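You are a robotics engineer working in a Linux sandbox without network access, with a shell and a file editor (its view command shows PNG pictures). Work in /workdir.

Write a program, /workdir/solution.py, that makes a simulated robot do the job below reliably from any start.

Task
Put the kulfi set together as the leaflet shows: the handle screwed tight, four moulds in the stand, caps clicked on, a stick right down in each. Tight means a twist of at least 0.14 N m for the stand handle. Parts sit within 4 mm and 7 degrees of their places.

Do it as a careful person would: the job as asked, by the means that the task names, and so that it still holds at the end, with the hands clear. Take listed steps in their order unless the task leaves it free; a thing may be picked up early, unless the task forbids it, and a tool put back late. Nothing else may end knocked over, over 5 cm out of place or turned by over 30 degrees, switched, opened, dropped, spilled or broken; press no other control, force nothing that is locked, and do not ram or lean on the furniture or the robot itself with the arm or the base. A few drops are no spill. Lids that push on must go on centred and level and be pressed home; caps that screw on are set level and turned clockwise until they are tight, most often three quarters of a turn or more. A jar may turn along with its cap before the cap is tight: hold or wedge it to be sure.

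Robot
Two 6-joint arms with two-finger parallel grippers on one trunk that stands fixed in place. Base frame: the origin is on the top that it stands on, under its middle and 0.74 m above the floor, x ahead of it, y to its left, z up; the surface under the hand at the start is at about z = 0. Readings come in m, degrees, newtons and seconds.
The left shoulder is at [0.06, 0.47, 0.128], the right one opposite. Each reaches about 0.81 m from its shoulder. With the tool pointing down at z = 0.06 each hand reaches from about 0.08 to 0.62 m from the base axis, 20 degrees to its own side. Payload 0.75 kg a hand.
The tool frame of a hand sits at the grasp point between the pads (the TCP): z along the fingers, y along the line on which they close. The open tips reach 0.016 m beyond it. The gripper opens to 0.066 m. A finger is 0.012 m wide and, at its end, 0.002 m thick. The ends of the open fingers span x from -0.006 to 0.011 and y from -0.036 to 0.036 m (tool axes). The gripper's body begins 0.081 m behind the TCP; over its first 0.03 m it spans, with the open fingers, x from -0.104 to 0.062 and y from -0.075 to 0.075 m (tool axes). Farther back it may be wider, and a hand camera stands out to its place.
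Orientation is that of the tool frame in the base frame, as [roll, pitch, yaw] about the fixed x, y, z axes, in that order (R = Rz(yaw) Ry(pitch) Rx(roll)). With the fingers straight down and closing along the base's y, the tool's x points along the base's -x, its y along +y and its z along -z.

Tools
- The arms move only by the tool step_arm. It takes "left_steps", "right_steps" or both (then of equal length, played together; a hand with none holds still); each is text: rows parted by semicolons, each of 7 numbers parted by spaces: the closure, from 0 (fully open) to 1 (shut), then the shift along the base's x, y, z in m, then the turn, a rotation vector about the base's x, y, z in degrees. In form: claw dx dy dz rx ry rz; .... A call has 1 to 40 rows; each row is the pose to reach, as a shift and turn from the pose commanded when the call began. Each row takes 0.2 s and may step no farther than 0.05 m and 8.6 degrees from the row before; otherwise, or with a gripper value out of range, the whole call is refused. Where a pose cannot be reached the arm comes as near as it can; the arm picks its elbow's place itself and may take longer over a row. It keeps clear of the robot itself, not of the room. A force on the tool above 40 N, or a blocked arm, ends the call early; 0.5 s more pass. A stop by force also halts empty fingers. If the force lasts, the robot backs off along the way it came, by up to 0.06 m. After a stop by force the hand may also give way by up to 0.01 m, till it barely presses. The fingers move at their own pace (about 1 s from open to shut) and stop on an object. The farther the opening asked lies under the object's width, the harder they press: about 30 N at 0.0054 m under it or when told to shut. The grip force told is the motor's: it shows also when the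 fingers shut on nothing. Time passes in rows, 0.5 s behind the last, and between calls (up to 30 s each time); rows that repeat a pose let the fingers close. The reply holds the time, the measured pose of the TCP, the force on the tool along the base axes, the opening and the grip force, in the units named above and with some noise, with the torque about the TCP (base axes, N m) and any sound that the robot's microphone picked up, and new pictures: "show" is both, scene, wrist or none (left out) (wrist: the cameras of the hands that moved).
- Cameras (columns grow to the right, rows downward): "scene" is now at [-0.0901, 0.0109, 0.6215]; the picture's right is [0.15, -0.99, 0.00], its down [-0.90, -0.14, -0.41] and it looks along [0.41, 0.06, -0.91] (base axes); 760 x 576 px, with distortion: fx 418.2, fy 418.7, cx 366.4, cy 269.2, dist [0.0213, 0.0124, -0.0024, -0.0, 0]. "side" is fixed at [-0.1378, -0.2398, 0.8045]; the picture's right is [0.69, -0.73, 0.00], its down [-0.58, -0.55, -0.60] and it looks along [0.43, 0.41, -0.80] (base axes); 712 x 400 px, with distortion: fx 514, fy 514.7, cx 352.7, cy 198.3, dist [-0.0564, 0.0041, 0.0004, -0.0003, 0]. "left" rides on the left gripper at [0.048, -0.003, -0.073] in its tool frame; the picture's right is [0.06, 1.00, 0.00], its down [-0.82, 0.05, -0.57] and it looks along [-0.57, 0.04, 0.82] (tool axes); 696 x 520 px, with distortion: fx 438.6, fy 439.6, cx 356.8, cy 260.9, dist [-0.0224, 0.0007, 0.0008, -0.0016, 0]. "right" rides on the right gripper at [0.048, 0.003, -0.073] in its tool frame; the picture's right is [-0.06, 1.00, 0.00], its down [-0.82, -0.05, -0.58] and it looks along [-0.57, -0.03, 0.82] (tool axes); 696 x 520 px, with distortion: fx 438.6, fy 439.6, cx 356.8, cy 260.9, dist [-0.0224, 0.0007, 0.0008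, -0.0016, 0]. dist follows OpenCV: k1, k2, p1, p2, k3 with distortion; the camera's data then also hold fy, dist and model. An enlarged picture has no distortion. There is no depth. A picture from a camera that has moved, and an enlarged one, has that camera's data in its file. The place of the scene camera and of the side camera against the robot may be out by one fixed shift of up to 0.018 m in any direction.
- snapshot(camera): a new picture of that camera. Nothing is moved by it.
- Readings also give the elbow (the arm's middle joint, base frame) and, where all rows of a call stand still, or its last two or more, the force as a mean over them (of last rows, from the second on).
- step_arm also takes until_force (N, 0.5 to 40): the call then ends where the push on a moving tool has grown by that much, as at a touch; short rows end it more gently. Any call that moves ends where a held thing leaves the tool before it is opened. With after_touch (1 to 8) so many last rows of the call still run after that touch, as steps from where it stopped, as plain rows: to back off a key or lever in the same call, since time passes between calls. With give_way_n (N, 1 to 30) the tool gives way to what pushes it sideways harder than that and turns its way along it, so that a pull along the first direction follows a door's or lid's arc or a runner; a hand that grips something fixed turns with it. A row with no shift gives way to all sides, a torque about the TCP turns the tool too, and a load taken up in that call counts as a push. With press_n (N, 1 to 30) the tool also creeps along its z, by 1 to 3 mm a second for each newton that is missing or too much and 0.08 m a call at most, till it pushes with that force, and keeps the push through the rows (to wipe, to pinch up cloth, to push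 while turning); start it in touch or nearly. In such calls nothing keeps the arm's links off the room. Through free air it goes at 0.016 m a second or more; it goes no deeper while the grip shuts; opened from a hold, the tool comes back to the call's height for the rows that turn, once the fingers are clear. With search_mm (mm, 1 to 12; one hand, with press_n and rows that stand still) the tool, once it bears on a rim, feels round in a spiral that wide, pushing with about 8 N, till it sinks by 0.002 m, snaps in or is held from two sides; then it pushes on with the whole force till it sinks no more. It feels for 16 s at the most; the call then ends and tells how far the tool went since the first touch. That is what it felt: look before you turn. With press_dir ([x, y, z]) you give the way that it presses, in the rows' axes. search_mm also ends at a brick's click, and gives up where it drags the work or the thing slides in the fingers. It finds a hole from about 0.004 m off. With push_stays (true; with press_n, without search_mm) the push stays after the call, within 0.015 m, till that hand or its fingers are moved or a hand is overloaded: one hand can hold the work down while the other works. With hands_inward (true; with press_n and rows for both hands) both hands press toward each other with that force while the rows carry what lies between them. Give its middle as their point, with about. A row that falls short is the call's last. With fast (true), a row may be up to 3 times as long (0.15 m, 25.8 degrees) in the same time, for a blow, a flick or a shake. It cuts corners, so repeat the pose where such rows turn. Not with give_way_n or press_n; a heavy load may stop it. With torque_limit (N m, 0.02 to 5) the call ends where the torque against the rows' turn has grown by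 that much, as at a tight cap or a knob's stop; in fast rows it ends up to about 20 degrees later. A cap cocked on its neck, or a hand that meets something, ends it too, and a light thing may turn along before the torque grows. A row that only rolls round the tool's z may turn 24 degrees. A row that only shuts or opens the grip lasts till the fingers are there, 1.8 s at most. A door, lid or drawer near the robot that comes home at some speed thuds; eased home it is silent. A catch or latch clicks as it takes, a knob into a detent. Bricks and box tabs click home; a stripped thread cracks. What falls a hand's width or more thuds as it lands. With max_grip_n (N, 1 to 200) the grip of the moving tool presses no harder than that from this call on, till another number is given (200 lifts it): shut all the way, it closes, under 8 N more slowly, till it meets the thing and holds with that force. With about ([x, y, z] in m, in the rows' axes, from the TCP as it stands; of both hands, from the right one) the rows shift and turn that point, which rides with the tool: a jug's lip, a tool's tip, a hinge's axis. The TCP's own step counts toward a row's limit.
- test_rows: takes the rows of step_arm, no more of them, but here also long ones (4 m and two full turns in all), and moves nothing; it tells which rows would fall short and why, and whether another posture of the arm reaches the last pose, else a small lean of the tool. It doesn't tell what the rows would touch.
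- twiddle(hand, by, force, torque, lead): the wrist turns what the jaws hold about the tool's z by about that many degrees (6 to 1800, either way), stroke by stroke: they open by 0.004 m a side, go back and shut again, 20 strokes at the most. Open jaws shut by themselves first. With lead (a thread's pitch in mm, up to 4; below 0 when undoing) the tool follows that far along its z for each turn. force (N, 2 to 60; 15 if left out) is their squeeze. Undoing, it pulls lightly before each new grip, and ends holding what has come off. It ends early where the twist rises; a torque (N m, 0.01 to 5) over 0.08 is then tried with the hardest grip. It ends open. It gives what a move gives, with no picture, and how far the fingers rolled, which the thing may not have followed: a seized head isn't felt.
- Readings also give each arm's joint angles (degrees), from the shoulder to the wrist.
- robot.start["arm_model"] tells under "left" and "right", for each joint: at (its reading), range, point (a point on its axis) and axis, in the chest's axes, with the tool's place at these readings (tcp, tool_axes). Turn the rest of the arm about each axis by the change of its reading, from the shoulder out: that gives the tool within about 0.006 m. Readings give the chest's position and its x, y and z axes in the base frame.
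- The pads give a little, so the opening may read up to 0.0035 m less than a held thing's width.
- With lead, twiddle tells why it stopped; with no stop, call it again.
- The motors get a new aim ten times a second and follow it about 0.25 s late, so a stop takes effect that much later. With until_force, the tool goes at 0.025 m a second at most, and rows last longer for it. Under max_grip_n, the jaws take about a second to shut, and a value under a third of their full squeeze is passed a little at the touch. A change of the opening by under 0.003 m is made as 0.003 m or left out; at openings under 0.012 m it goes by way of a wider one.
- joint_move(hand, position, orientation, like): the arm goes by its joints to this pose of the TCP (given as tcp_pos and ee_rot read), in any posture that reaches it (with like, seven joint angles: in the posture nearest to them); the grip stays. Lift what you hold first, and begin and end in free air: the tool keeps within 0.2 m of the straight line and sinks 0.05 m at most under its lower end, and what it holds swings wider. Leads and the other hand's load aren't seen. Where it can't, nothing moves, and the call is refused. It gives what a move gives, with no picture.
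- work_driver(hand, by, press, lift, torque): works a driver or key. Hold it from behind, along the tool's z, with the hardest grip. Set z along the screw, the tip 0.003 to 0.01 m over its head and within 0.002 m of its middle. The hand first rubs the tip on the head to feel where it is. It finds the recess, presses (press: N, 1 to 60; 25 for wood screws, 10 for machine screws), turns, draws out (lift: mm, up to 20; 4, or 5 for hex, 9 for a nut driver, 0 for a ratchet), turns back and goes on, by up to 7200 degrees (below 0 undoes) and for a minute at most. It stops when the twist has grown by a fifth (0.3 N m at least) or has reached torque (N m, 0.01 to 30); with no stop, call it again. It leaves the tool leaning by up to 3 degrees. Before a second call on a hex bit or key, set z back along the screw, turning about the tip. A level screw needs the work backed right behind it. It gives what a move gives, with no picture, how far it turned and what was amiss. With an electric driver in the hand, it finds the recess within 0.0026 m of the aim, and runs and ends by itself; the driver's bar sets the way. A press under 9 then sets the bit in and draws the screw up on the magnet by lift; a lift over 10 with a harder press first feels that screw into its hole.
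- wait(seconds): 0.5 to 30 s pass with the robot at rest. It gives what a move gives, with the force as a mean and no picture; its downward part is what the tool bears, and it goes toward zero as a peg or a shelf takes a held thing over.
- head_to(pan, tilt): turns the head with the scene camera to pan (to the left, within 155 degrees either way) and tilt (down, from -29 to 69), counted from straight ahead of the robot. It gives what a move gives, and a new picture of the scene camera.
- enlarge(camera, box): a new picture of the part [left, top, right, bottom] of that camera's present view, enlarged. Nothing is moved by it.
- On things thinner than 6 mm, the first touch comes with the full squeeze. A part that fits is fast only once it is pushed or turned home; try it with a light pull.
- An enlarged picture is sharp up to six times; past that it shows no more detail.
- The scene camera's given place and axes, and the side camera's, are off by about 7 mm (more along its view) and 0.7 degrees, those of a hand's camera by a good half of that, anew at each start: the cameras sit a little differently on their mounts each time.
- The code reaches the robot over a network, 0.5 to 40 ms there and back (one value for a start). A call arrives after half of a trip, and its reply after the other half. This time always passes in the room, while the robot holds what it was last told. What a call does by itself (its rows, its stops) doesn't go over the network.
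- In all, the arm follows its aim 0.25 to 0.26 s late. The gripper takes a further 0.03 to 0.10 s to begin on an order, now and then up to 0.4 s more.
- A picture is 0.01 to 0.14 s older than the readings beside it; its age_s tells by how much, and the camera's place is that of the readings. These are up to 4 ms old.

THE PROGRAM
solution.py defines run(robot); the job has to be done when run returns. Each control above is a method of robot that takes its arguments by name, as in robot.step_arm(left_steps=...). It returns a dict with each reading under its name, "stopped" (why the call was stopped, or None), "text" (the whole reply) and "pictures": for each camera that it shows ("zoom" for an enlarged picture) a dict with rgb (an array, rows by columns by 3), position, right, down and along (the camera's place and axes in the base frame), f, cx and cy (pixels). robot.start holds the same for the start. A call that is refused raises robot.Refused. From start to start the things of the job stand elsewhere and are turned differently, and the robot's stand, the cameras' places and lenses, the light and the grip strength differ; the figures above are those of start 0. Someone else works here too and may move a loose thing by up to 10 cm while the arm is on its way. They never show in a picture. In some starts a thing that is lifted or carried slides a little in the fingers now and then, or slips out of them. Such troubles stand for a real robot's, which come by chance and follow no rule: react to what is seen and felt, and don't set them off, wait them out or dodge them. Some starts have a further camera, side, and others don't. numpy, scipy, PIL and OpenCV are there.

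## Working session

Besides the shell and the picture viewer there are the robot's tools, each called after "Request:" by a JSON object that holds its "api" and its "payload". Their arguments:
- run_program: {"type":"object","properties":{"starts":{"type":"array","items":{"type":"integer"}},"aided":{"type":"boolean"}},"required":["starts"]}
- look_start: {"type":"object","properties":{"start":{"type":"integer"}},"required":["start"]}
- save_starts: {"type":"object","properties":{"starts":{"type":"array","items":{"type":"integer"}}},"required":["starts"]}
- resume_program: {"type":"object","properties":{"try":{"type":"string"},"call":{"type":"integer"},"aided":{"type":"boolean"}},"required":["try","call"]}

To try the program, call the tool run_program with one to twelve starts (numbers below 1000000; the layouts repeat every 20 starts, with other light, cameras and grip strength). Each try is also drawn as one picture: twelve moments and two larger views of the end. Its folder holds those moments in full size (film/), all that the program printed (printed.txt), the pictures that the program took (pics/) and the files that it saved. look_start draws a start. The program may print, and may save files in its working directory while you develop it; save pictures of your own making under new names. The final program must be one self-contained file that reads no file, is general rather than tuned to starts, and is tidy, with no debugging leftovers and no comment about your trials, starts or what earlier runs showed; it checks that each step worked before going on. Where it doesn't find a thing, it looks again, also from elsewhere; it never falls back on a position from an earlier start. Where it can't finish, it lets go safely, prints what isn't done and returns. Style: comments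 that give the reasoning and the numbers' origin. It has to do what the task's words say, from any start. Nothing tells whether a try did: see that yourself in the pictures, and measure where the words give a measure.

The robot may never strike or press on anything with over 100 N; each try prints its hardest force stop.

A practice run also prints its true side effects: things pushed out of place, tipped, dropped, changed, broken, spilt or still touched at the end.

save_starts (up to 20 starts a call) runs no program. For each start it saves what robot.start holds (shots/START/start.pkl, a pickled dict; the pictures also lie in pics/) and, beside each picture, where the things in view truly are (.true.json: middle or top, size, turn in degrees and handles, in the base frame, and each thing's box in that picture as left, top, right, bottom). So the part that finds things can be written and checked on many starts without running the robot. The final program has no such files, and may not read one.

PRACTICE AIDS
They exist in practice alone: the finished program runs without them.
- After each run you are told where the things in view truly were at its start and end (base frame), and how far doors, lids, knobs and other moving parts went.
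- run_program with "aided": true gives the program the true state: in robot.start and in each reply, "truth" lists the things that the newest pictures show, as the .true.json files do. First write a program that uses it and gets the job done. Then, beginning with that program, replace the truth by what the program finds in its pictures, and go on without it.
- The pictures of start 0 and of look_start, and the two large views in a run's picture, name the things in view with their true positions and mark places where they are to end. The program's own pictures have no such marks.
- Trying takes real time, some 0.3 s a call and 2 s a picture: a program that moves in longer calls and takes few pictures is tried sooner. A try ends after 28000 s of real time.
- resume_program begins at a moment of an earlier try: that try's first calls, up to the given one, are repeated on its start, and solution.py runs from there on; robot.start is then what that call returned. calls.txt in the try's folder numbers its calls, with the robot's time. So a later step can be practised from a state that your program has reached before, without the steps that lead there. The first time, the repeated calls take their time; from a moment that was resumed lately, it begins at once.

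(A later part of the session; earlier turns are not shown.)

```bash
cd /workdir; cat src/p8*.py
```

```text
# ---------------------------------------------------------------------------------------------
# The job
# ---------------------------------------------------------------------------------------------

# Heights above its seat (mm): at which a part's foot is 4 to 6 mm short of the stud, ring, rim or
# hole that it has to meet, and at which it hovers for a look before that.
ENTRY = {'handle': 13, 'mould': 56, 'cap': 15, 'stick': 101}
HOVER = {'handle': 30, 'mould': 65, 'cap': 38, 'stick': 109}
RELAY = 6       # what setting a part down on the way costs, on the scale of Room.rate


class Job(Hands):
    def work(self):
        """Works until a fresh look shows everything in place, or setbacks come with no progress between."""
        setbacks, least_left = 0, np.inf
        while setbacks < 10:
            try:
                self.take_stock()
                if not self.left_to_do():
                    return
                kind = next(iter(self.left_to_do()))
                for _ in range(24):
                    self.next_step(kind)
                    if kind not in self.left_to_do():
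                        break
            except Trouble as trouble:
                print(f'Looking again: {trouble}.')
                note('TROUBLE', trouble); tell_truth(self)
            left = sum(self.left_to_do().values())
            setbacks, least_left = 0 if left < least_left else setbacks + 1, min(left, least_left)
        self.give_up()

    def left_to_do(self):
        left = {kind: len(seats) - sum(part.seat is not None and (part.fast or kind in ('mould', 'stick'))
                                       for part in self.room.all(kind)) for kind, seats in SEATS.items()}
        return {kind: count for kind, count in left.items() if count}

    def clear_hands(self):
        """Takes both hands out of the work; a part that is still held comes along."""
        for arm in self.arms:
            if arm.held:
                arm.jaws(0)     # if the part is gone, the fingers now shut
            if arm.held and not self.holds(arm):
                self.room.parts.remove(arm.held)
                arm.held = None
            if arm.way_out is not None and not arm.held and arm.closure == 1:
                arm.jaws(arm.opening() + 14 * MM)
            self.withdraw(arm)
        for arm in self.arms:
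            self.park(arm)

    def take_stock(self):
        if self.head is None:
            self.begin()
        self.clear_hands()
        self.survey()
        if not self.calibrated:
            self.calibrate()
            self.survey()
        compare(self); checkpoint(self, f"{STATE['n']}")

    def give_up(self):
        try:
            for arm in self.arms:
                if self.holds(arm):
                    self.put_aside(arm)
            self.clear_hands()
        except Trouble as trouble:
            print(f'Stopping here: {trouble}.')
        left = [f'{count} x {kind}' for kind, count in self.left_to_do().items()]
        print('Not done:', ', '.join(left) or 'the last check')

    def next_step(self, kind):
        room = self.room
        held = next((arm.held for arm in self.arms if arm.held), None)
        stray = next((part for part in room.parts if part.stray), None)
        loose = next((part for part in room.all(kind) if part.seat is not None and not part.fast), None)
        if held:
            self.bring(held.kind)
        elif stray:
            self.examine(stray)
        elif kind == 'handle' and not any(self.reaches_knob(arm, room.stand.T) for arm in self.arms):
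            self.drag_stand()
        elif kind == 'handle' and loose:
            self.screw(loose)
        elif kind == 'cap' and loose:
            self.click(loose)
        elif all(part.seat is not None for part in room.all(kind)):
            self.look_around(kind)
        else:
            self.bring(kind)
        checkpoint(self, f"{STATE['n']}")

    # -- planning

    def plan(self, kind):
        """The cheapest way to get one more part of this kind into a seat, if need be by way of the table.

        Returns the cost and the first move: part, its pose, arm and grip, then a seat or a pose on the table.
        """
        room = self.room
        parts = [part for part in room.all(kind) if part.seat is None]
        held = [part for part in parts if part.arm]
        # What lies askew on the stand is in the way of the rest.
        on_stand = [part for part in parts if np.hypot(*(part.centre() - room.stand.centre())[:2]) < 76 * MM]
        parts = held or on_stand or parts
        holds = list(itertools.product(self.arms, GRIPS[kind])) + [(part.arm, part.grip) for part in held]

        def costs(T, holds, lift=LIFT, spare=()):
            return {(arm, grip): self.stance(arm, T, grip, lift, spare)[0] for arm, grip in holds}

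        onward = dict.fromkeys(holds, (np.inf, None))

        def offer(costs, extra, goal):
            for hold, cost in costs.items():
                onward[hold] = min(onward[hold], (cost + extra, goal), key=first)

        fit_to_seat = [(arm, grip) for arm, grip in holds if (grip.axial or kind != 'handle') and not grip.spoilt]
        gone_by_then = parts if len(parts) == 1 else ()
        for seat in room.free_seats(kind):
            offer(costs(room.seat_pose(kind, seat), fit_to_seat, HOVER[kind] * MM, gone_by_then), 0, seat)
        if held:
            starts = [(part, part.T, {(part.arm, part.grip): 0}) for part in held]
        else:
            poses = [(part, part.T) for part in parts]
            if kind == 'stick':     # which is the same at both ends
                poses += [(part, part.T @ lying(135, -90)) for part in parts if not stands_up(part.T)]
            starts = [(part, T, costs(T, holds, spare=[part])) for part, T in poses]

        def best():
            return min(((cost + onward[hold][0], part, T, *hold, onward[hold][1])
                        for part, T, options in starts for hold, cost in options.items()), key=first)

        if best()[0] > 2 * RELAY:
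            for T, options in 2 * [(T, costs(T, holds)) for T in room.rests(kind)]:
                offer(options, RELAY + min(cost + onward[hold][0] for hold, cost in options.items()), T)
        return best()

    def bring(self, kind):
        cost, part, T, arm, grip, goal = self.plan(kind)
        note('PLAN', kind, round(cost, 1), ps(T), arm.side, round(np.degrees(np.arccos(-grip.in_hand[2, 2]))), goal if isinstance(goal, int) else goal is not None and ps(goal))
        if cost == np.inf and part.arm:
            return self.put_aside(part.arm)
        if cost == np.inf:
            raise Trouble(f'no hand can bring a {kind} to the stand')
        if not arm.held:
            part.T = T
            self.take(arm, part, grip)
        if isinstance(goal, int):
            self.put_in(arm, goal)
        else:
            self.set_down(arm, goal)

    # -- the steps

    def put_in(self, arm, seat):
        part, room = arm.held, self.room
        hover = HOVER[part.kind] * MM
        self.carry(arm, room.seat_pose(part.kind, seat), hover)
        above, snaps = arm.tool(), self.link.snaps
        for misses in range(4):
            arm.way_out = above
            self.inspect(arm)
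            if part.grip.spoilt:
                raise Trouble(f'the {part.kind} cannot be made out in the fingers')
            goal = self.aim(arm, seat)
            # After a miss, the same aim would miss again.
            aside = shift(room.random.normal(size=3) * (1, 1, 0) * min(misses, 1.5) * MM)
            if self.lower(arm, aside @ goal, ENTRY[part.kind] * MM, goal[:3, 2]):
                break
            self.withdraw(arm)
        else:
            part.grip.spoilt = True
            raise Trouble(f'the {part.kind} does not go in')
        self.let_go(arm)
        # Now and then a cap snaps home as it is set down, and then it needs no other check.
        part.fast = part.kind == 'cap' and self.link.snaps > snaps
        if not part.fast:
            part.T = self.sight(arm, part)
            note('placed', gs(goal, part.T))
            if not part.sits_on(goal):
                raise Trouble(f'the {part.kind} sits askew')
        part.seat, part.T = seat, room.seat_pose(part.kind, seat)

    def aim(self, arm, seat):
        """Where the held part has to go. Part and target are taken from one camera, whose errors so cancel."""
        part, room = arm.held, self.room
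        if part.kind == 'handle':
            T = self.sight(arm, room.stand)
            room.move_stand(on_table(T))
            return shift(place(T, 63 * MM * Z) - 9 * MM * Z)
        if part.kind == 'cap':
            return self.sight(arm, room.on_seat('mould', seat)) @ shift(78 * MM * Z)
        if part.kind == 'mould':
            self.watch_stand()
            return room.seat_pose('mould', seat)
        # The hand's camera does not see a stick's tip, but the head does.
        cap, tool = room.on_seat('cap', seat), arm.tool()
        view = self.head_view(place(cap.T, 40 * MM * Z), 45 * MM)
        blurs = (14, 10, 7, 5, 3, 2, 1.5)
        trust = belief(4 * MM, 0.1 * MM, 1 * DEG, 1 * DEG)
        T, share, _ = fit([view], CAP, cap.T, trust, others=room.besides(cap), blurs=blurs)
        note('cap by head', round(share, 2), gs(cap.T, T))
        if share < 0.5:
            raise Trouble('the stand is not where it was')
        hole, foot = place(T, 15 * MM * Z), room.seat_pose('stick', seat)[:3, 3]
        pad = place(tool, part.grip.pad) - part.T[:3, 3]
        trust = belief(2 * MM, 2 * MM, 0.5 * DEG, 3 * DEG, tool[:3, [2, 0, 1]], pad) + belief(1, 1.5 * MM, 1, 1)
        turned = [turned_about(part.T[:3, 3] + pad, a * DEG * tool[:3, 1]) @ part.T for a in (0, -3, 3, -6, 6)]
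        T, share, _ = max((fit([view], STICK, T, trust, part.T, room.besides(part), blurs) for T in turned), key=second)
        note('stick by head', round(share, 2), gs(part.T, T))
        if share > 0.5:
            part.T, part.grip.in_hand = T, inv(tool) @ T
        return pose(swing(Z, hole - foot), foot)

    def best_hold(self, part, grips):
        cost, arm, grip = min(((self.stance(arm, part.T, grip, spare=[part])[0], arm, grip)
                               for arm in self.arms for grip in grips), key=first)
        if cost == np.inf:
            raise Trouble(f'no hand can get at the {part.kind}')
        return arm, grip

    def click(self, cap):
        """Presses a cap home with the fingertips, harder step by step, until it is heard to snap."""
        arm, grip = self.best_hold(cap, PRESSES)
        snaps = self.link.snaps
        tool = self.approach(arm, cap, grip)
        arm.glide(lifted(tool, 4 * MM), 0.02)
        arm.settle(lifted(tool, 4 * MM), grip.pad)
        for force in range(12, 37, 4):
            reply = arm.press(force, tool)
            note('press', force, gs(tool, arm.tool()), reply['stopped'], extra(reply), reply[arm.side + '_contact_force'])
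            if self.link.snaps > snaps or reply['stopped'] or tool[2, 3] - arm.tool()[2, 3] > 9 * MM:
                break
        arm.relax()
        self.withdraw(arm)
        if self.link.snaps > snaps:
            cap.fast, cap.T = True, self.room.seat_pose('cap', cap.seat)
        else:
            self.pull(cap)

    def pull(self, cap):
        """Lifts a cap that was not heard to snap. If its mould comes along, it is fast and goes back."""
        room, seat = self.room, cap.seat
        mould, home = room.on_seat('mould', seat), room.seat_pose('cap', seat)
        arm, grip = self.best_hold(cap, GRIPS['cap'])
        self.take(arm, cap, grip)
        view, others = arm.look(), room.besides(mould)
        stays, comes = (recognise(view, MOULD, T, others, 2 * MM).share for T in (mould.T, cap.T @ inv(home) @ mould.T))
        note('pull', round(stays, 2), round(comes, 2))
        if comes > stays:
            self.lower(arm, home, LIFT - 5 * MM)
            self.let_go(arm)
            cap.seat, cap.fast, cap.T = seat, True, home

    def reaches_knob(self, arm, stand):
        """Whether the hand can come straight down on the handle, with some reach to spare."""
        towards = heading_of(stand[:3, 3] - arm.shoulder)
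        return arm.solve(pose(hand_axes(towards, 0), stand[:3, 3] + 0.225 * Z)) is not None

    def screw(self, handle):
        """Turns the handle by strokes of 300 degrees, some five in all, until the twist rises."""
        room = self.room
        arm = min(self.arms, key=lambda arm: self.stance(arm, handle.T, KNOB, 0, [handle])[0])
        arm.glide(self.approach(arm, handle, KNOB), 0.02)
        for stroke in range(12):
            arm.roll(-160 * DEG)
            idle = arm.roll(-148 * DEG)     # the wrist's own friction
            stand = self.sight(arm, room.stand, range(0, 90, 6))
            room.move_stand(on_table(stand))
            self.close_in(arm, KNOB.tool(shift(stand[:3, 3] + 56 * MM * Z), arm.tool()), KNOB, handle)
            # Bearing down keeps the stand from turning along; much harder, the fingers slide down the knob.
            force, twists = np.clip(2 * stroke - 2, 8, 14), []
            for angle in range(-125, 151, 25):
                twists.append(arm.roll(angle * DEG, force) - idle)
                # 0.14 N m is asked for; the reading is good to some hundredths.
                handle.fast = len(twists) > 1 and min(twists[-2:]) > 0.2
                if handle.fast:
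                    break
            note('stroke', stroke, idle, np.round(twists, 2), ps(stand))
            arm.relax()
            arm.jaws(KNOB.opening)
            if handle.fast:
                room.move_stand(on_table(self.sight(arm, room.stand, range(0, 90, 6))))
                handle.T = room.seat_pose('handle', 0)
                arm.way_out = arm.tool() @ KNOB.back
                return self.withdraw(arm)
        raise Trouble('the handle does not get tight')

    def drag_stand(self):
        """Slides the stand by one of its rings, by as little as brings its stud under a hand."""
        room, stand = self.room, self.room.stand
        offsets = sorted(itertools.product(range(-120, 121, 15), range(-120, 121, 15), [0]), key=np.linalg.norm)
        for offset in np.array(offsets) * MM:
            way = np.concatenate([place(stand.T, STAND.skin) + t * offset for t in (0.25, 0.5, 0.75, 1)])
            if (any(self.reaches_knob(arm, shift(offset - 8 * MM * unit(offset)) @ stand.T) for arm in self.arms)
                    and room.distance(way, [stand, *room.seated()], table=False).min() > 4 * MM):
                break
        else:
            raise Trouble('there is no free place for the stand within reach')
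        rings = [stand.T @ shift([x * MM, y * MM, 0]) for x, y in RINGS]
        cost, tool, arm, grip = min(((*self.stance(arm, T, grip, 0), arm, grip) for arm in self.arms
                                     for grip in RING_GRIPS for T in rings), key=first)
        if cost == np.inf:
            raise Trouble('no hand can get at the stand')
        arm.jaws(grip.opening)
        self.go(arm, arm.reach(tool @ grip.back))
        self.watch_stand()
        arm.way_out = tool @ grip.back
        self.close_in(arm, tool, grip, stand)
        start = arm.tool()
        arm.way_out = None
        try:
            arm.glide(shift(offset) @ start, 0.03)
        finally:
            room.move_stand(on_table(arm.tool() @ inv(start) @ stand.T))
            arm.way_out = arm.tool() @ grip.back
        arm.relax()
        arm.jaws(grip.opening)
        self.withdraw(arm)
        self.watch_stand()


def run(robot):
    Job(robot).work()
```

```bash
cd /workdir; grep -n "truth" runs/031_start263/log.txt | sed -n 4,7p | cut -c1-1200; ls runs/031_start263 | head -30; grep -n "askew" runs/0{24,26,27,31}*/log.txt | cut -c1-200
```

```text
299:[499 820s] vs truth stand[3, 0, -1] mould[2, 1, 0] stick[3, 0, -1] mould[3, 0, 0] stick[1, 2, 1] mould[4, 2, 0] stick[1, 2, 0] mould[4, 1, 0] stick[4, 1, -1] cap[2, 1, 0] cap[4, 1, 0] cap[3, 0, 0] cap[4, 2, 0] handle[3, 0, -1] {'leaflet': 1, 'cap tray': 1, 'mould tray': 1, 'stand': 1, 'handle': 1, 'mould': 4, 'cap': 4, 'stick': 4}
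308:[512 852s] truth [('stand', [298, 78, 32], 0, -133.0), ('mould', [297, 128, 48], 0, 156.0), ('stick', [214, -230, 72], 0, -90.0), ('mould', [349, 80, 48], 0, 146.0), ('stick', [259, -230, 72], 0, -90.0), ('mould', [246, 75, 48], 0, -104.0), ('stick', [302, -230, 72], 2, -90.0), ('mould', [298, 26, 48], 0, -52.0), ('stick', [350, -230, 72], 0, -84.0), ('cap', [297, 128, 93], 0, -145.0), ('cap', [298, 26, 93], 0, 29.0), ('cap', [349, 80, 93], 0, -174.0), ('cap', [246, 75, 93], 0, -36.0), ('handle', [298, 78, 115], 0, -163.0), ('tray', [309, -165, 18], 0, -90.0), ('leaflet', [574, -88, 133], 0, -91.0)] [0.0267, 0.0]
321:[522 860s] vs truth stand[3, 0, -1] mould[2, 1, 0] stick[4, 0, -1] mould[3, 0, 0] stick[2, 2, 1] mould[4, 2, 0] stick[2, 2, -1] mould[4, 1, 0] stick[4, 1, -1] cap[2, 1, 0] cap[4, 1, 0] cap[3, 0, 0] cap[4, 2, 0] handle[3, 0, -1] {'leaflet': 1, 'cap tray': 1, 'mould tray': 1, 'stand': 1, 'handle': 1, 'mould': 4, 'cap': 4, 'stick': 4}
330:[540 895s] truth [('stand', [298, 78, 32], 0, -133.0), ('mould', [297, 128, 48], 0, 156.0), ('stick', [214, -230, 72], 0, -90.0), ('mould', [349, 80, 48], 0, 146.0), ('stick', [259, -230, 72], 0, -90.0), ('mould', [246, 75, 48], 0, -104.0), ('stick', [302, -230, 72], 2, -90.0), ('mould', [298, 26, 48], 0, -52.0), ('stick', [372, -337, 9], 95, 21.0), ('cap', [297, 128, 93], 0, -145.0), ('cap', [298, 26, 93], 0, 29.0), ('cap', [349, 80, 93], 0, -174.0), ('cap', [246, 75, 93], 0, -36.0), ('handle', [298, 78, 115], 0, -163.0), ('tray', [309, -165, 18], 0, -90.0), ('leaflet', [574, -88, 133], 0, -91.0)] [0.0267, 0.0]
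all.pkl
calls.txt
ck_112.pkl
ck_225.pkl
ck_234.pkl
ck_257.pkl
ck_280.pkl
ck_304.pkl
ck_329.pkl
ck_339.pkl
ck_360.pkl
ck_375.pkl
ck_400.pkl
ck_415.pkl
ck_439.pkl
ck_452.pkl
ck_473.pkl
ck_490.pkl
ck_499.pkl
ck_522.pkl
ck_550.pkl
ck_557.pkl
ck_581.pkl
ck_588.pkl
ck_595.pkl
ck_636.pkl
ck_643.pkl
ck_650.pkl
ck_67.pkl
ck_679.pkl
runs/027_start255/log.txt:84:[114 215s] TROUBLE the handle sits askew
runs/031_start263/log.txt:396:[626 1053s] TROUBLE the stick sits askew
runs/031_start271/log.txt:449:[704 1164s] TROUBLE the stick sits askewgrep: runs/024*/log.txt: No such file or directory
```

```bash
cd /workdir; cat src/p7*.py
```

```text
# ---------------------------------------------------------------------------------------------
# Taking hold of parts and setting them down
# ---------------------------------------------------------------------------------------------

class Grip:
    """A hold across a part's axis at this height (mm), the fingers leaning by `tilt` from that axis.

    `pad` is the spot between the pads that is put on the axis. The hand looks before it grips, and
    withdraws afterwards, from `back` mm away.
    """

    def __init__(self, height, tilt, width, play=16, pad=(4.3, 0, 9), back=70):
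        self.pad = np.array(pad) * MM
        self.in_hand = shift(self.pad) @ inv(pose(hand_axes(0, tilt * DEG), height * MM * Z))
        self.width, self.opening = width * MM, min((width + play) * MM, OPEN)
        self.back = shift(-back * MM * Z)
        self.axial = tilt == 0
        self.by_tips = pad[2] > 12
        self.spoilt = False     # set on a hold that is no good for putting the part into its seat

    def tool(self, T, near):
        """The tool's pose for a part at T. The part is round: of all sides, the one nearest to `near`."""
        R = (inv(T) @ near @ self.in_hand)[:3, :3]
        return T @ spin(np.arctan2(R[1, 0] - R[0, 1], R[0, 0] + R[1, 1])) @ inv(self.in_hand)


# Straight down on the knob, on the wrist's own axis, so that rolling the hand turns the handle.
KNOB = Grip(111, 0, 27.4, pad=(0, 0, 0), back=35)
# Grips with steep tilts serve to right a part that has fallen over.
GRIPS = {'handle': [KNOB, Grip(111, 20, 27.4), Grip(111, 45, 27.4), Grip(80, 60, 10), Grip(70, 90, 10)],
         'mould': [Grip(72, 30, 39), Grip(72, 45, 39), Grip(62, 60, 37), Grip(62, 75, 37), Grip(50, 90, 34),
                   Grip(44, 135, 33)],
         'cap': [Grip(12.3, tilt, 47.6, play=13) for tilt in (20, 35, 50)]
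         + [Grip(7, tilt, 47.6, play=13) for tilt in (-135, 142)],
         'stick': [Grip(120, tilt, 5) for tilt in (45, 60, 75)]
         + [Grip(height, tilt, 5, play=11, pad=(x, 0, z)) for height, tilt, x, z in (
             (118, 90, 4.3, 13), (118, 65, 2, 14), (90, 90, 4.3, 13), (67, 90, 4.3, 13))]}
# The fingertips' lower corners on a cap's top, one each side of its boss.
PRESSES = [Grip(14, tilt, 27, play=0, pad=(9.3, 0, 15), back=50) for tilt in (15, 30, 45)]
RING_GRIPS = [Grip(48, tilt, 44.6) for tilt in (20, 40)]
LIFT = 45 * MM                  # frees a stick from its hole, 32 mm deep, and a mould from its cradle


def way_up(T):
    """A part that leans a little may be stuck in something, and comes out along its axis."""
    return T[:3, 2] * np.sign(T[2, 2]) if 0.8 < abs(T[2, 2]) < 0.995 else Z


class Hands(Cell):
    def stance(self, arm, T, grip, lift=LIFT, spare=()):
        """The best side from which to hold a part at T, to lift or lower it: the cost and the tool's pose."""
        # The very fingertips are for picking up what lies right on something.
        if grip in GRIPS['stick'] and grip.by_tips and lift == LIFT:
            if self.room.distance(place(T @ inv(grip.in_hand), [grip.pad]), spare)[0] > 6 * MM:
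                return np.inf, None
        # A part that lies is taken from above, or nearly so.
        spins = np.arange(0, 360, 10) if abs(T[2, 2]) > 0.6 else np.array([0, -20, 20, -40, 40])
        spins = spins * DEG + (0 if stands_up(T) else heading_of(-T[2, :3]) - heading_of(grip.in_hand[2, :3]))

        def cost(tool):
            lowest = lifted(tool, 2.5 * MM * grip.by_tips)      # these fingertips are meant to touch down
            rate = self.room.rate(arm, [tool @ grip.back, lowest, shift(lift * way_up(T)) @ tool], grip.opening, spare)
            if rate == np.inf or grip.width > 11 * MM:
                return rate
            if stands_up(T):
                return rate + self.poor_view(arm, T, tool, lift)
            # Beside something thin there is room for a tray's rim between the fingers.
            closing = (self.room.gaps(arm, arm.reach(lowest), opening, spare, now=False).min()
                       for opening in np.linspace(grip.width + 3 * MM, grip.opening, 2, endpoint=False))
            return rate if min(closing) > -0.5 * MM else np.inf

        tools = [T @ spin(angle) @ inv(grip.in_hand) for angle in spins]
        return min(((cost(tool), tool) for tool in tools), key=first)

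    def poor_view(self, arm, T, tool, lift):
        """The cost of other sticks in line with this one, and of hiding a lifted stick's tip from the head."""
        in_line = sum(abs(place(inv(tool), stick.centre())[1]) < 15 * MM for stick in self.room.all('stick')
                      if not stick.arm and 25 * MM < np.linalg.norm(stick.T[:3, 3] - T[:3, 3]) < 0.11)
        if lift == LIFT:
            return 1.5 * in_line
        centres, radii = arm.balls(arm.reach(lifted(tool, lift)), 0)
        tip, eye = lifted(T, lift)[:3, 3], self.head.whole.T[:3, 3]
        ray = tip + np.outer(np.arange(30, 330, 8) * MM, unit(eye - tip))
        free = min((cdist(ray, centres[0]) - radii).min(), self.room.distance(ray).min())
        return 0.5 * in_line + 8 * np.clip(1 - free / (12 * MM), 0, 1)

    def sight(self, arm, part, turns=(0,)):
        """A resting part's pose as this hand's camera sees it."""
        view, others = arm.look(), self.room.besides(part)
        trust = belief(6 * MM, 2 * MM, 2 * DEG, 8 * DEG, pivot=part.centre() - part.T[:3, 3])
        slid = search(view, part.shape, [part.T @ spin(turn * DEG) for turn in turns], 50, others)
        T, share, _ = max((fit([view], part.shape, T, trust, others=others, blurs=(8, 6, 4, 3, 2, 1.5, 1))
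                           for T in [part.T] + slid[:2]), key=evidence)
        note('sight', part.kind, round(share, 2), gs(part.T, T))
        if share < 0.5:
            part.seat = None
            raise self.doubt(part, f'the {part.kind} is not where it was')
        return T

    def approach(self, arm, part, grip):
        """Brings the open fingers up to a grip, looking on the way; returns the tool's pose for it."""
        arm.jaws(grip.opening)
        for _ in range(3):
            cost, tool = self.stance(arm, part.T, grip, spare=[part])
            if cost == np.inf:
                break
            self.go(arm, arm.reach(tool @ grip.back))
            for back in (grip.back, shift(-22 * MM * Z)):
                if back is not grip.back:
                    arm.way_out = tool @ grip.back
                    arm.glide(tool @ back)
                was = part.centre()
                part.T = self.sight(arm, part)
                tool = grip.tool(part.T, tool)
                if np.linalg.norm(part.centre() - was) > 8 * MM:
                    self.withdraw(arm)
                    break
            else:
                arm.glide(tool @ shift(-10 * MM * Z), 0.03)
                arm.settle(tool @ shift(-10 * MM * Z), grip.pad)
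                return tool
        raise self.doubt(part, f'the {arm.side} hand cannot get at the {part.kind}')

    def withdraw(self, arm):
        way_out, arm.way_out = arm.way_out, None
        if way_out is not None:
            arm.glide(way_out)

    def close_in(self, arm, tool, grip, part):
        """Goes the last bit to a grip and shuts the fingers on it."""
        arm.glide(tool, 0.02)
        if grip.by_tips:
            # Something this thin is only caught with the fingertips right down on what it lies on.
            arm.press(7, tool)
            arm.relax()
        else:
            arm.settle(tool, grip.pad, 1.5 * MM)
        if np.linalg.norm(place(tool, grip.pad) - place(arm.tool(), grip.pad)) > 6 * MM:
            raise self.doubt(part, f'the fingers are blocked on their way to the {part.kind}')
        arm.jaws(0)
        note('gripped', part.kind, arm.opening(), gs(tool, arm.tool()))
        # The pads give, so the opening may read up to 3.5 mm less than the width.
        if not max(grip.width - 5 * MM, 1.2 * MM) < arm.opening() < grip.width + 3 * MM:
            closed_to = arm.opening()
            arm.jaws(grip.opening)
            raise self.doubt(part, f'the fingers closed to {closed_to / MM:.0f} mm on the {part.kind}')

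    def take(self, arm, part, grip):
        self.close_in(arm, self.approach(arm, part, grip), grip, part)
        arm.held, part.arm, part.grip, part.seat = part, arm, copy.copy(grip), None
        # The pads have drawn the part, or the hand, onto their middle plane.
        T = inv(arm.tool()) @ part.T
        on_axis = T[:3, 3] + (grip.pad - T[:3, 3]) @ T[:3, 2] * T[:3, 2]
        part.grip.in_hand = (shift(on_axis * (1, 0, 1)) @ pose(swing(T[:3, 2], T[:3, 2] * (1, 0, 1)))
                             @ shift(-on_axis) @ T)
        gripped = arm.tool()
        for height in (LIFT, 75 * MM, 105 * MM):    # out of the stand it is a longer way
            arm.way_out = shift(height * way_up(part.T)) @ gripped
            self.withdraw(arm)
            if self.room.distance(place(arm.tool() @ part.grip.in_hand, part.shape.skin)).min() > 2 * MM:
                break
        self.inspect(arm)
        if part.grip.spoilt:
            arm.glide(gripped, 0.03)
            self.let_go(arm)
            raise Trouble(f'the {part.kind} cannot be made out in the fingers')

    def holds(self, arm):
        return arm.held is not None and arm.opening() > 0.25 * arm.held.grip.width

    def inspect(self, arm):
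        """Measures how the part lies in the hand, for it may have slid."""
        part, tool = arm.held, arm.tool()
        if not self.holds(arm):
            raise Trouble(f'the {part.kind} has slipped from the fingers')
        view, expected, pad = arm.look(), tool @ part.grip.in_hand, place(tool, part.grip.pad)
        # Between flat pads a part can only slide in their plane and turn about their normal.
        trust = belief(3 * MM, 0.7 * MM, 1 * DEG, 5 * DEG, tool[:3, [2, 0, 1]], pad - expected[:3, 3])
        fits = [fit([view], part.shape, expected, trust, blurs=(*wide, 3, 2, 1.5))[:2] for wide in ((), (12, 8, 6, 4))]
        # If it is not plainly there, it is sought near by, and then as far off as the pads can hold it.
        for enough, drops, turns in ((0.68, (-14, -7, 0, 7), (-14, 0, 14)),
                                     (0.58, range(-28, 15, 7), range(-70, 71, 14))):
            if max(fits, key=second)[1] < enough:
                slid = [shift(drop * MM * expected[:3, 2]) @ expected for drop in drops]
                slid = [turned_about(pad, turn * DEG * tool[:3, 1]) @ T for T in slid for turn in turns]
                tried = [fit([view], part.shape, T, trust, blurs=(8, 6, 4, 3, 2, 1.5)) for T in slid]
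                fits += [(T, share - 0.05) for T, share, _ in tried]
        T, share = max(fits, key=second)
        note('in hand', part.kind, round(share, 2), gs(part.grip.in_hand, inv(tool) @ T), arm.opening())
        part.grip.spoilt |= share < 0.45
        part.T = expected if share < 0.45 else T
        part.grip.in_hand = inv(tool) @ part.T

    def carry(self, arm, goal, hover):
        """Takes the held part to this height above its goal."""
        cost, tool = self.stance(arm, goal, arm.held.grip, hover)
        if cost == np.inf:
            raise Trouble(f'the {arm.held.kind} lies badly in the fingers')
        self.go(arm, arm.reach(lifted(tool, hover)))

    def lower(self, arm, goal, entry, axis=Z):
        """Lowers the held part from `entry` above its goal till it bears; False if it is stopped short.

        The arm is soft, so a stage of 16 mm can't press with more than about 10 N.
        """
        grip = arm.held.grip
        tool, foot = grip.tool(goal, arm.tool()), grip.in_hand[:3, 3]
        arm.glide(shift(entry * axis) @ tool, 0.03)
        arm.settle(shift(entry * axis) @ tool, foot)
        for height in np.linspace(entry, 3 * MM, int(entry / (16 * MM)) + 2)[1:]:
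            arm.glide(shift(height * axis) @ tool, 0.02)
            note('down', round(height / MM), gs(shift(height * axis) @ tool, arm.tool()))
            if place(arm.tool(), foot)[2] - goal[2, 3] > height + 8 * MM:
                return False
        arm.press(8, shift(3 * MM * axis) @ tool)
        arm.relax()
        note('landed', gs(tool, arm.tool()))
        return place(arm.tool(), foot)[2] - goal[2, 3] < 6.7 * MM

    def let_go(self, arm):
        part, grip = arm.held, arm.held.grip
        part.T = arm.tool() @ grip.in_hand
        arm.held = part.arm = part.grip = None
        arm.way_out = arm.tool() @ grip.back
        arm.jaws(grip.opening)
        self.withdraw(arm)

    def set_down(self, arm, goal):
        """Puts the held part on the bare table, to be taken up by another grip or the other hand."""
        part = arm.held
        self.carry(arm, goal, LIFT)
        arm.way_out = arm.tool()
        self.inspect(arm)
        self.lower(arm, goal, 14 * MM)
        self.let_go(arm)
        part.T = self.sight(arm, part)

    def put_aside(self, arm):
        """Frees a hand whatever its hold: if the fingers are in the way, it lets go just above the table."""
        rests = self.room.rests(arm.held.kind)
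        for height in np.arange(0, 33, 8) * MM:
            cost, goal = min(((self.stance(arm, lifted(T, height), arm.held.grip)[0], lifted(T, height))
                              for T in rests), key=first)
            if cost < np.inf:
                return self.set_down(arm, goal)
        raise Trouble(f'there is nowhere to put the {arm.held.kind} down')
```

```bash
cd /workdir; cat src/p3*.py; cat dev/mock.py | head -80; ls runs/031_start263/*.pkl
```

```text
# ---------------------------------------------------------------------------------------------
# The room: what stands where, and ways round it
# ---------------------------------------------------------------------------------------------

TRUNK = np.array([[-0.125, -0.045, 0], [0.045, 0.045, 0.7]])    # the trunk leans back inside this box
FOOT = 0.105                                                    # the radius of an arm's foot
GRID = 10 * MM
WIDE = 15 * MM                                                  # room kept on the way between places
# The table stands in a corner, under a shelf. The arms keep within the width that they need at
# rest, below the head, and so little beyond the leaflet's middle that they miss the wall behind it.
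FARTHEST_ASIDE, HIGHEST, PAST_LEAFLET = 0.65, 0.63, 0.1


class Room:
    def __init__(self, arms):
        self.arms = arms
        self.at_rest = {arm: arm.balls(arm.rest_posture(), OPEN) for arm in arms}
        self.parts = []
        self.stand = None
        self.random = np.random.default_rng(0)

    def all(self, kind):
        return [part for part in self.parts if part.kind == kind]

    def trays(self):
        return self.all('cap tray') + self.all('mould tray')

    def besides(self, *parts):
        return [part for part in self.parts if part not in parts]

    def other(self, arm):
        return next(a for a in self.arms if a is not arm)

    # -- the stand and what is on it

    def seated(self):
        return [part for part in self.parts if part.seat is not None]

    def on_seat(self, kind, seat):
        return next((part for part in self.all(kind) if part.seat == seat), None)

    def free_seats(self, kind):
        """The moulds come after the handle; a cap needs a mould under it, and a stick a cap."""
        if kind == 'mould' and not self.on_seat('handle', 0):
            return []
        under = {'cap': 'mould', 'stick': 'cap'}.get(kind)
        return [seat for seat in range(len(SEATS.get(kind, ())))
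                if not self.on_seat(kind, seat) and (not under or self.on_seat(under, seat))]

    def seat_pose(self, kind, seat):
        return self.stand.T @ shift(np.array(SEATS[kind][seat]) * MM)

    def seat_of(self, part):
        seats = (seat for seat in self.free_seats(part.kind) if part.sits_on(self.seat_pose(part.kind, seat)))
        return next(seats, None)

    def askew(self, kind):
        """For each free seat, how a part may stick in it: a mould beside its socket, a cap on one side."""
        if kind not in ('mould', 'cap'):
            return []
        pivot = (48 if kind == 'mould' else 5) * MM * Z
        return [[lifted(self.seat_pose(kind, seat), 5 * MM) @ spin(heading * DEG) @ turned_about(pivot, tilt * DEG * X)
                 for heading in range(0, 360, 30) for tilt in (12, 23)] for seat in self.free_seats(kind)]

    def holders(self, kind):
        """The poses that the trays' cradles, holes and peg give to the parts in them."""
        if kind == 'mould':
            return [tray.T @ shift([x * MM, y * MM, 0]) @ lying(30) @ shift(-MOULD.middle)
                    for tray in self.all('mould tray') for x, y in CRADLES]
        return [tray.T @ shift([x * MM, y * MM, 4 * MM])
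                for tray in self.all('cap tray') for x, y in {'stick': HOLES, 'handle': [PEG]}.get(kind, ())]

    def move_stand(self, T):
        move = T @ inv(self.stand.T)
        for part in [self.stand, *self.seated()]:
            part.T = move @ part.T

    def assembly(self):
        """The stand with all that is on it, as one shape."""
        pieces = [(STAND, (0, 0, 0))] + [(part.shape, SEATS[part.kind][part.seat]) for part in self.seated()]
        return Turned([(x + dx, y + dy, [(r, z + dz, flag) for r, z, flag in profile])
                       for shape, (dx, dy, dz) in pieces for x, y, profile in shape.solids],
                      np.concatenate([shape.bulk / MM + (dx, dy, 0, dz, dz) for shape, (dx, dy, dz) in pieces]))

    # -- clearance

    def ground(self):
        """A grid of the spots within reach where a thing could lie: on the table or on a tray's floor."""
        spots = GRID * np.array(list(itertools.product(range(7, 66), range(-60, 61), [0])))
        spots = spots[cdist(spots[:, :2], [arm.shoulder[:2] for arm in self.arms]).min(axis=1) > FOOT + 2 * GRID]
        for tray in self.trays():
            floor = tray.shape.high[0]
            spots[(np.abs(place(inv(tray.T), spots)) < floor).all(axis=1), 2] = floor[2]
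        for leaflet in self.all('leaflet'):
            behind, aside, _ = place(inv(on_table(leaflet.T)), spots).T
            spots = spots[(behind < 0) | (np.abs(aside) > LEAFLET.high[0, 1])]
        return spots

    def distance(self, points, spare=(), table=True):
        """From each point to the nearest thing or wall, or to the table; beyond 0.11 m all is one."""
        back = min((leaflet.centre()[0] + PAST_LEAFLET for leaflet in self.all('leaflet')), default=np.inf)
        nearest = np.minimum(outside(*np.moveaxis(np.maximum(TRUNK[0] - points, points - TRUNK[1]), -1, 0)),
                             ((back, FARTHEST_ASIDE, HIGHEST) - np.abs(points)).min(axis=-1)).clip(max=0.11)
        if table:
            nearest = np.minimum(nearest, points[..., 2])
        for part in self.besides(*spare):
            near = np.linalg.norm(points - part.centre(), axis=-1) - part.shape.size < nearest
            if near.any() and not part.arm:
                nearest[near] = np.minimum(nearest[near], part.shape.distance(place(inv(part.T), points[near])))
        return nearest

    def rests(self, kind):
        """Poses for a part at a few places on the bare table, with room round them and near to both arms."""
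        spots = self.ground()
        spots = spots[(spots[:, 2] == 0) & (spots[:, 0] > 0.115)]
        merit = (4 * self.distance(spots + 10 * MM * Z, table=False).clip(max=0.075)
                 - cdist(spots, [arm.shoulder for arm in self.arms]).max(axis=1))
        chosen = []
        for _ in range(3):
            chosen.append(spots[merit.argmax()])
            merit[np.linalg.norm(spots - chosen[-1], axis=1) < 60 * MM] = -np.inf
        return [shift(spot - place(T, SHAPES[kind].middle) * (1, 1, 0)) @ T
                for spot in chosen for T in each_way(RESTS[kind], range(0, 360, 30))]

    def could_rest(self, part, T):
        """Whether the part stands, or lies with both its halves on something, and is not a tray's rim."""
        skin = place(T, part.shape.skin)
        for tray in self.trays():
            rim = place(tray.T, tray.shape.edges(None, 4 * MM)[0])
            if np.median(cdist(skin, rim).min(axis=1)) < 7 * MM:
                return False
        borne, upper = self.distance(skin, [part]) < 6 * MM, part.shape.skin[:, 2] > part.shape.middle[2]
        return borne.any() if abs(T[2, 2]) > 0.8 else borne[upper].any() and borne[~upper].any()

    def gaps(self, arm, path, opening=None, spare=(), now=True):
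        """How near each ball of the arm comes to anything at each row of a path.

        For a move that is made `now`, the load counts too, and the other arm isn't taken to be at rest.
        """
        path = np.atleast_2d(path)
        centres, radii = arm.balls(path, arm.opening() if opening is None else opening)
        if arm.held and now:
            T = arm.tool(path) @ arm.held.grip.in_hand
            skin = np.einsum('nij,mj->nmi', T[:, :3, :3], arm.held.shape.skin) + T[:, None, :3, 3]
            centres, radii = np.concatenate([skin, centres], axis=1), np.r_[np.zeros(skin.shape[1]), radii]
        apart = self.distance(centres, spare)
        # The hand also has to miss its own arm's foot and shoulder, and all of it the other arm.
        hand = centres[:, :-LIMB_BALLS]
        from_axis = np.linalg.norm(hand[..., :2] - arm.shoulder[:2], axis=-1)
        for radius, top in ((FOOT, 0.07), (0.065, 0.17)):
            apart[:, :-LIMB_BALLS] = np.minimum(apart[:, :-LIMB_BALLS], outside(from_axis - radius, hand[..., 2] - top))
        other = self.other(arm)
        theirs, their_radii = other.balls(other.joints(), other.opening()) if now else self.at_rest[other]
        between = (cdist(centres.reshape(-1, 3), theirs[0]) - their_radii).min(axis=1)
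        return np.minimum(apart, between.reshape(apart.shape)) - radii

    def clearance(self, arm, path, opening=None):
        return self.gaps(arm, path, opening).min(axis=1)

    def rate(self, arm, poses, opening, spare=()):
        """The cost of going straight from pose to pose: infinite if it can't be done, low if roomy."""
        lines = []
        for A, B in zip(poses, poses[1:]):
            lines.append(arm.solve_line(A, B, 2 + int(np.linalg.norm(gap(A, B)[:3]) / (25 * MM))))
            if lines[-1] is None:
                return np.inf
        path = np.concatenate(lines)
        gaps = self.gaps(arm, path, opening, spare, now=False)
        if gaps.min() < -0.5 * MM:
            return np.inf
        reserve = np.minimum(path - arm.low, arm.high - path).min(axis=0)
        return 0.3 * np.exp(-gaps.min(axis=0) / (5 * MM)).sum() + 2 * np.exp(-reserve / (12 * DEG)).sum()

    def route(self, arm, goal, margin=WIDE):
        """Corners of a way in straight joint moves to the goal: the shortest among random ones."""
        ends = np.array([arm.joints(), goal])
        tight = np.minimum(self.clearance(arm, ends) - 1.5 * MM, margin)
        reach = np.array([0.55, 0.55, 0.45, 0.2, 0.25, 0.11])   # m of the hand's travel per radian, at most

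        def free(a, b):
            path = np.linspace(a, b, int(np.linalg.norm((b - a) * reach) / (12 * MM)) + 2)
            # Near an end that is itself in a tight spot, less room has to do.
            from_ends = np.linalg.norm((path[:, None] - ends) * reach, axis=2)
            return (self.clearance(arm, path) >= np.minimum((tight + 0.1 * from_ends).min(axis=1), margin)).all()

        # Most ways lead up and over, or in towards the shoulder: these postures are tried first.
        raised = [arm.solve(shift(inwards * (arm.shoulder - T[:3, 3]) * (1, 1, 0) + height * Z) @ T)
                  for T in arm.tool(ends) for height in (0.04, 0.08, 0.13) for inwards in (0, 0.2)]
        nodes = ends
        seeds = np.array([*ends, arm.rest_posture()] + [q for q in raised if q is not None])
        for spread in (0, 0.03, 0.06, 0.1, 0.2):
            extra = seeds[2:]
            if spread:
                a, b = self.random.choice(seeds, (2, 60))
                extra = a + self.random.uniform(-0.3, 1.3, (60, 1)).clip(0, 1) * (b - a)
                extra += self.random.normal(size=(60, 6)) * spread / np.maximum(reach, 0.3)
            extra = extra.clip(arm.low, arm.high)
            nodes = np.r_[nodes, extra[self.clearance(arm, extra) > 1.2 * margin]]
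            cost = cdist(nodes * reach, nodes * reach) + 0.1
            checked = set()
            for _ in range(200):
                before = dijkstra(cost, indices=0, return_predecessors=True)[1]
                if before[1] < 0:
                    break
                way = [1]
                while way[0] != 0:
                    way.insert(0, before[way[0]])
                for a, b in zip(way, way[1:]):
                    if (a, b) not in checked and not free(nodes[a], nodes[b]):
                        cost[a, b] = cost[b, a] = np.inf
                        break
                    checked.add((a, b))
                else:
                    return nodes[way[1:]]
        raise Trouble(f'the {arm.side} arm finds no free way')
# kinematic stand-in for the simulator: no pictures, perception stubbed; runs the whole job on a layout's true places
import sys; sys.path.insert(0, '/workdir/dev')
import harness as H
from harness import *
class Mock:
    class Refused(Exception): pass
    def __init__(s, start): s.start = start; s.r = {k: v for k, v in start.items() if k != 'pictures'}; s.t = 0; s.n = 0; s.turned = 0
    def bind(s, job): s.job = job; s.cmd = {a.side: a.chain(a.command)[0] for a in job.arms}
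    def reply(s, **k): s.n += 1; STATE['n'] = s.n; STATE['t'] = s.t; s.r = {**s.r, 'stopped': None, 'text': 'heard: snap', 'time_s': s.t, **k}; return s.r
    def step_arm(s, **k):
        out = {}
        for a in s.job.arms:
            if a.side + '_steps' not in k: continue
            rows = np.array([r.split() for r in k[a.side + '_steps'].split(';')], float); s.t += .5 + .2 * len(rows)
            assert len(rows) <= 40
            P = [np.eye(4)] + [nudge(np.eye(4), r[1:] * np.repeat([1, DEG], 3)) for r in rows]
            for A, B in zip(P, P[1:]): g = gap(A, B); assert np.linalg.norm(g[:3]) <= .05 and np.linalg.norm(g[3:]) <= 8.6 * DEG, g
            s.cmd[a.side] = nudge(s.cmd[a.side], rows[-1, 1:] * np.repeat([1, DEG], 3))
            q = a.solve(s.cmd[a.side], 14 * DEG); assert q is not None
            q = q + DROOP * a.weight_torques(q); old = a.joints(); q = np.clip(old, q - a.stiction(q), q + a.stiction(q))
            if s.contact: q = np.r_[s.contact[0][:5], q[5]]
            T = a.chain(q)[0]; w = OPEN * (1 - rows[-1, 0])
            if rows[-1, 0] > .99: w = s.width; s.turned += abs(q[5] - old[5]) if s.contact else 0
            out.update({a.side + '_tcp_pos': T[:3, 3], a.side + '_ee_rot': Rotation.from_matrix(T[:3, :3]).as_euler('xyz', degrees=True), a.side + '_joint angles': np.insert(np.degrees(q), 2, 0), a.side + '_gripper_width': w, a.side + '_ft_torque': [0, 0, .4 if s.turned > 7 and w < .03 else .1]})
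        return s.reply(**out)
    contact = None; width = 0
    def joint_move(s, hand, position, orientation, like):
        s.cmd[hand] = pose(Rotation.from_euler('xyz', orientation, degrees=True).as_matrix(), position); return s.reply()
    def __getattr__(s, name): return lambda **k: s.reply()
def layout(n):
    th = {}
    for f in glob.glob(f'/workdir/shots/{n}/pics/*.true.json'):
        for t in json.load(open(f))['things']: th[(t['name'], tuple(t['centre']))] = t
    things = list(th.values()); parts = true_parts(things); get = lambda name: next((t for t in things if t['name'] == name), None)
    lv = lambda t: shift([*t['centre'][:2], 0]) @ spin((t['yaw'] + 90) * DEG)
    tray = lv(get('cap tray')); parts.append(Part('cap tray', tray))
    m = [p for p in parts if p.kind == 'mould']; parts.append(Part('mould tray', shift(np.mean([p.centre() for p in m], axis=0) * (1, 1, 0)) @ spin(heading_of(m[0].T[:3, 2]))))
    L = get('kulfi leaflet'); parts.append(Part('leaflet', (lv(L) @ shift([-.098, 0, 0]) if L else shift([tray[0, 3] + .16, tray[1, 3] + .12, 0])) @ lying(3, 60)))
    for p in parts:
        if p.kind == 'stand': p.T = on_table(p.T)
    return parts
def make(n, change=None):
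    robot = Mock(pickle.load(open(f'/workdir/shots/{n}/start.pkl', 'rb'))); job = Job(robot); robot.bind(job)
    job.room.parts = layout(n); job.room.stand = job.room.all('stand')[0]; job.calibrated = True
    if change: change(job)
    class Hd:
        def __init__(s, link, *a): s.whole = s; s.T = shift([-.09, .01, .62])
    H.Head = Hd; H.compare = H.checkpoint = H.tell_truth = lambda *a, **k: None
    Hands.sight = lambda s, arm, part, *a, **k: part.T
    def inspect(s, arm): arm.held.T = arm.tool() @ arm.held.grip.in_hand
    Hands.inspect = inspect; Cell.survey = lambda s: None; Cell.watch_stand = lambda s: 0
    Job.aim = lambda s, arm, seat: s.room.seat_pose(arm.held.kind, seat)
    if not hasattr(Hands, '_close_in'): Hands._close_in, Arm._press, Arm._roll = Hands.close_in, Arm.press, Arm.roll
    def close_in(s, arm, tool, grip, name): robot.width = grip.width - .001; s._close_in(arm, tool, grip, name)
    def press(s, force, T): robot.contact = [s.reach(T)]; r = s._press(force, T); robot.contact = None; return r
    def roll(s, to, force=0): robot.contact = [s.joints()] if force else None; r = s._roll(to, force); robot.contact = None; return r
    Hands.close_in, Arm.press, Arm.roll = close_in, press, roll
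    return job
if __name__ == '__main__':
    for n in map(int, sys.argv[1:]):
        out = []
        def note_(*a):
            if a[0] == 'PLAN': out.append(f"{a[1][0]}{a[2]}{a[4][0].upper()}{a[5]}>{a[6] if isinstance(a[6], int) else 'T'}")
            if a[0] == 'gripped' and a[1] == 'stand': out.append('DRAG')
            if a[0] == 'TROUBLE': out.append('!')
        H.note = note_; job = make(n); t = time.time(); job.work()
        print(n, job.room.stand.T[:2, 3].round(2), f'{time.time() - t:.0f}s cpu {STATE["t"]:.0f}s {STATE["n"]}', *out, flush=True)
runs/031_start263/all.pkl
runs/031_start263/ck_112.pkl
runs/031_start263/ck_225.pkl
runs/031_start263/ck_234.pkl
runs/031_start263/ck_257.pkl
runs/031_start263/ck_280.pkl
runs/031_start263/ck_304.pkl
runs/031_start263/ck_329.pkl
runs/031_start263/ck_339.pkl
runs/031_start263/ck_360.pkl
runs/031_start263/ck_375.pkl
runs/031_start263/ck_400.pkl
runs/031_start263/ck_415.pkl
runs/031_start263/ck_439.pkl
runs/031_start263/ck_452.pkl
runs/031_start263/ck_473.pkl
runs/031_start263/ck_490.pkl
runs/031_start263/ck_499.pkl
runs/031_start263/ck_522.pkl
runs/031_start263/ck_550.pkl
runs/031_start263/ck_557.pkl
runs/031_start263/ck_581.pkl
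runs/031_start263/ck_588.pkl
runs/031_start263/ck_595.pkl
runs/031_start263/ck_636.pkl
runs/031_start263/ck_643.pkl
runs/031_start263/ck_650.pkl
runs/031_start263/ck_67.pkl
runs/031_start263/ck_679.pkl
runs/031_start263/ck_710.pkl
runs/031_start263/ck_720.pkl
runs/031_start263/ck_727.pkl
runs/031_start263/ck_737.pkl
runs/031_start263/ck_744.pkl
runs/031_start263/ck_754.pkl
runs/031_start263/ck_761.pkl
runs/031_start263/ck_771.pkl
runs/031_start263/ck_778.pkl
runs/031_start263/ck_788.pkl
runs/031_start263/ck_795.pkl
runs/031_start263/ck_805.pkl
runs/031_start263/ck_812.pkl
runs/031_start263/ck_822.pkl
runs/031_start263/ck_829.pkl
runs/031_start263/ck_839.pkl
runs/031_start263/ck_846.pkl
runs/031_start263/ck_856.pkl
runs/031_start263/ck_863.pkl
runs/031_start263/ck_873.pkl
runs/031_start263/ck_88.pkl
runs/031_start263/ck_880.pkl
runs/031_start263/pano11.pkl
runs/031_start263/pano233.pkl
runs/031_start263/pano338.pkl
runs/031_start263/pano498.pkl
runs/031_start263/pano521.pkl
runs/031_start263/pano549.pkl
runs/031_start263/pano580.pkl
runs/031_start263/pano635.pkl
runs/031_start263/pano66.pkl
runs/031_start263/pano719.pkl
runs/031_start263/pano736.pkl
runs/031_start263/pano753.pkl
runs/031_start263/pano770.pkl
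runs/031_start263/pano787.pkl
runs/031_start263/pano804.pkl
runs/031_start263/pano821.pkl
runs/031_start263/pano838.pkl
runs/031_start263/pano855.pkl
runs/031_start263/pano872.pkl
runs/031_start263/truth234.pkl
runs/031_start263/truth339.pkl
runs/031_start263/truth499.pkl
runs/031_start263/truth522.pkl
runs/031_start263/truth550.pkl
runs/031_start263/truth581.pkl
runs/031_start263/truth636.pkl
runs/031_start263/truth67.pkl
runs/031_start263/truth720.pkl
runs/031_start263/truth737.pkl
runs/031_start263/truth754.pkl
runs/031_start263/truth771.pkl
runs/031_start263/truth788.pkl
runs/031_start263/truth805.pkl
runs/031_start263/truth822.pkl
runs/031_start263/truth839.pkl
runs/031_start263/truth856.pkl
runs/031_start263/truth873.pkl
```

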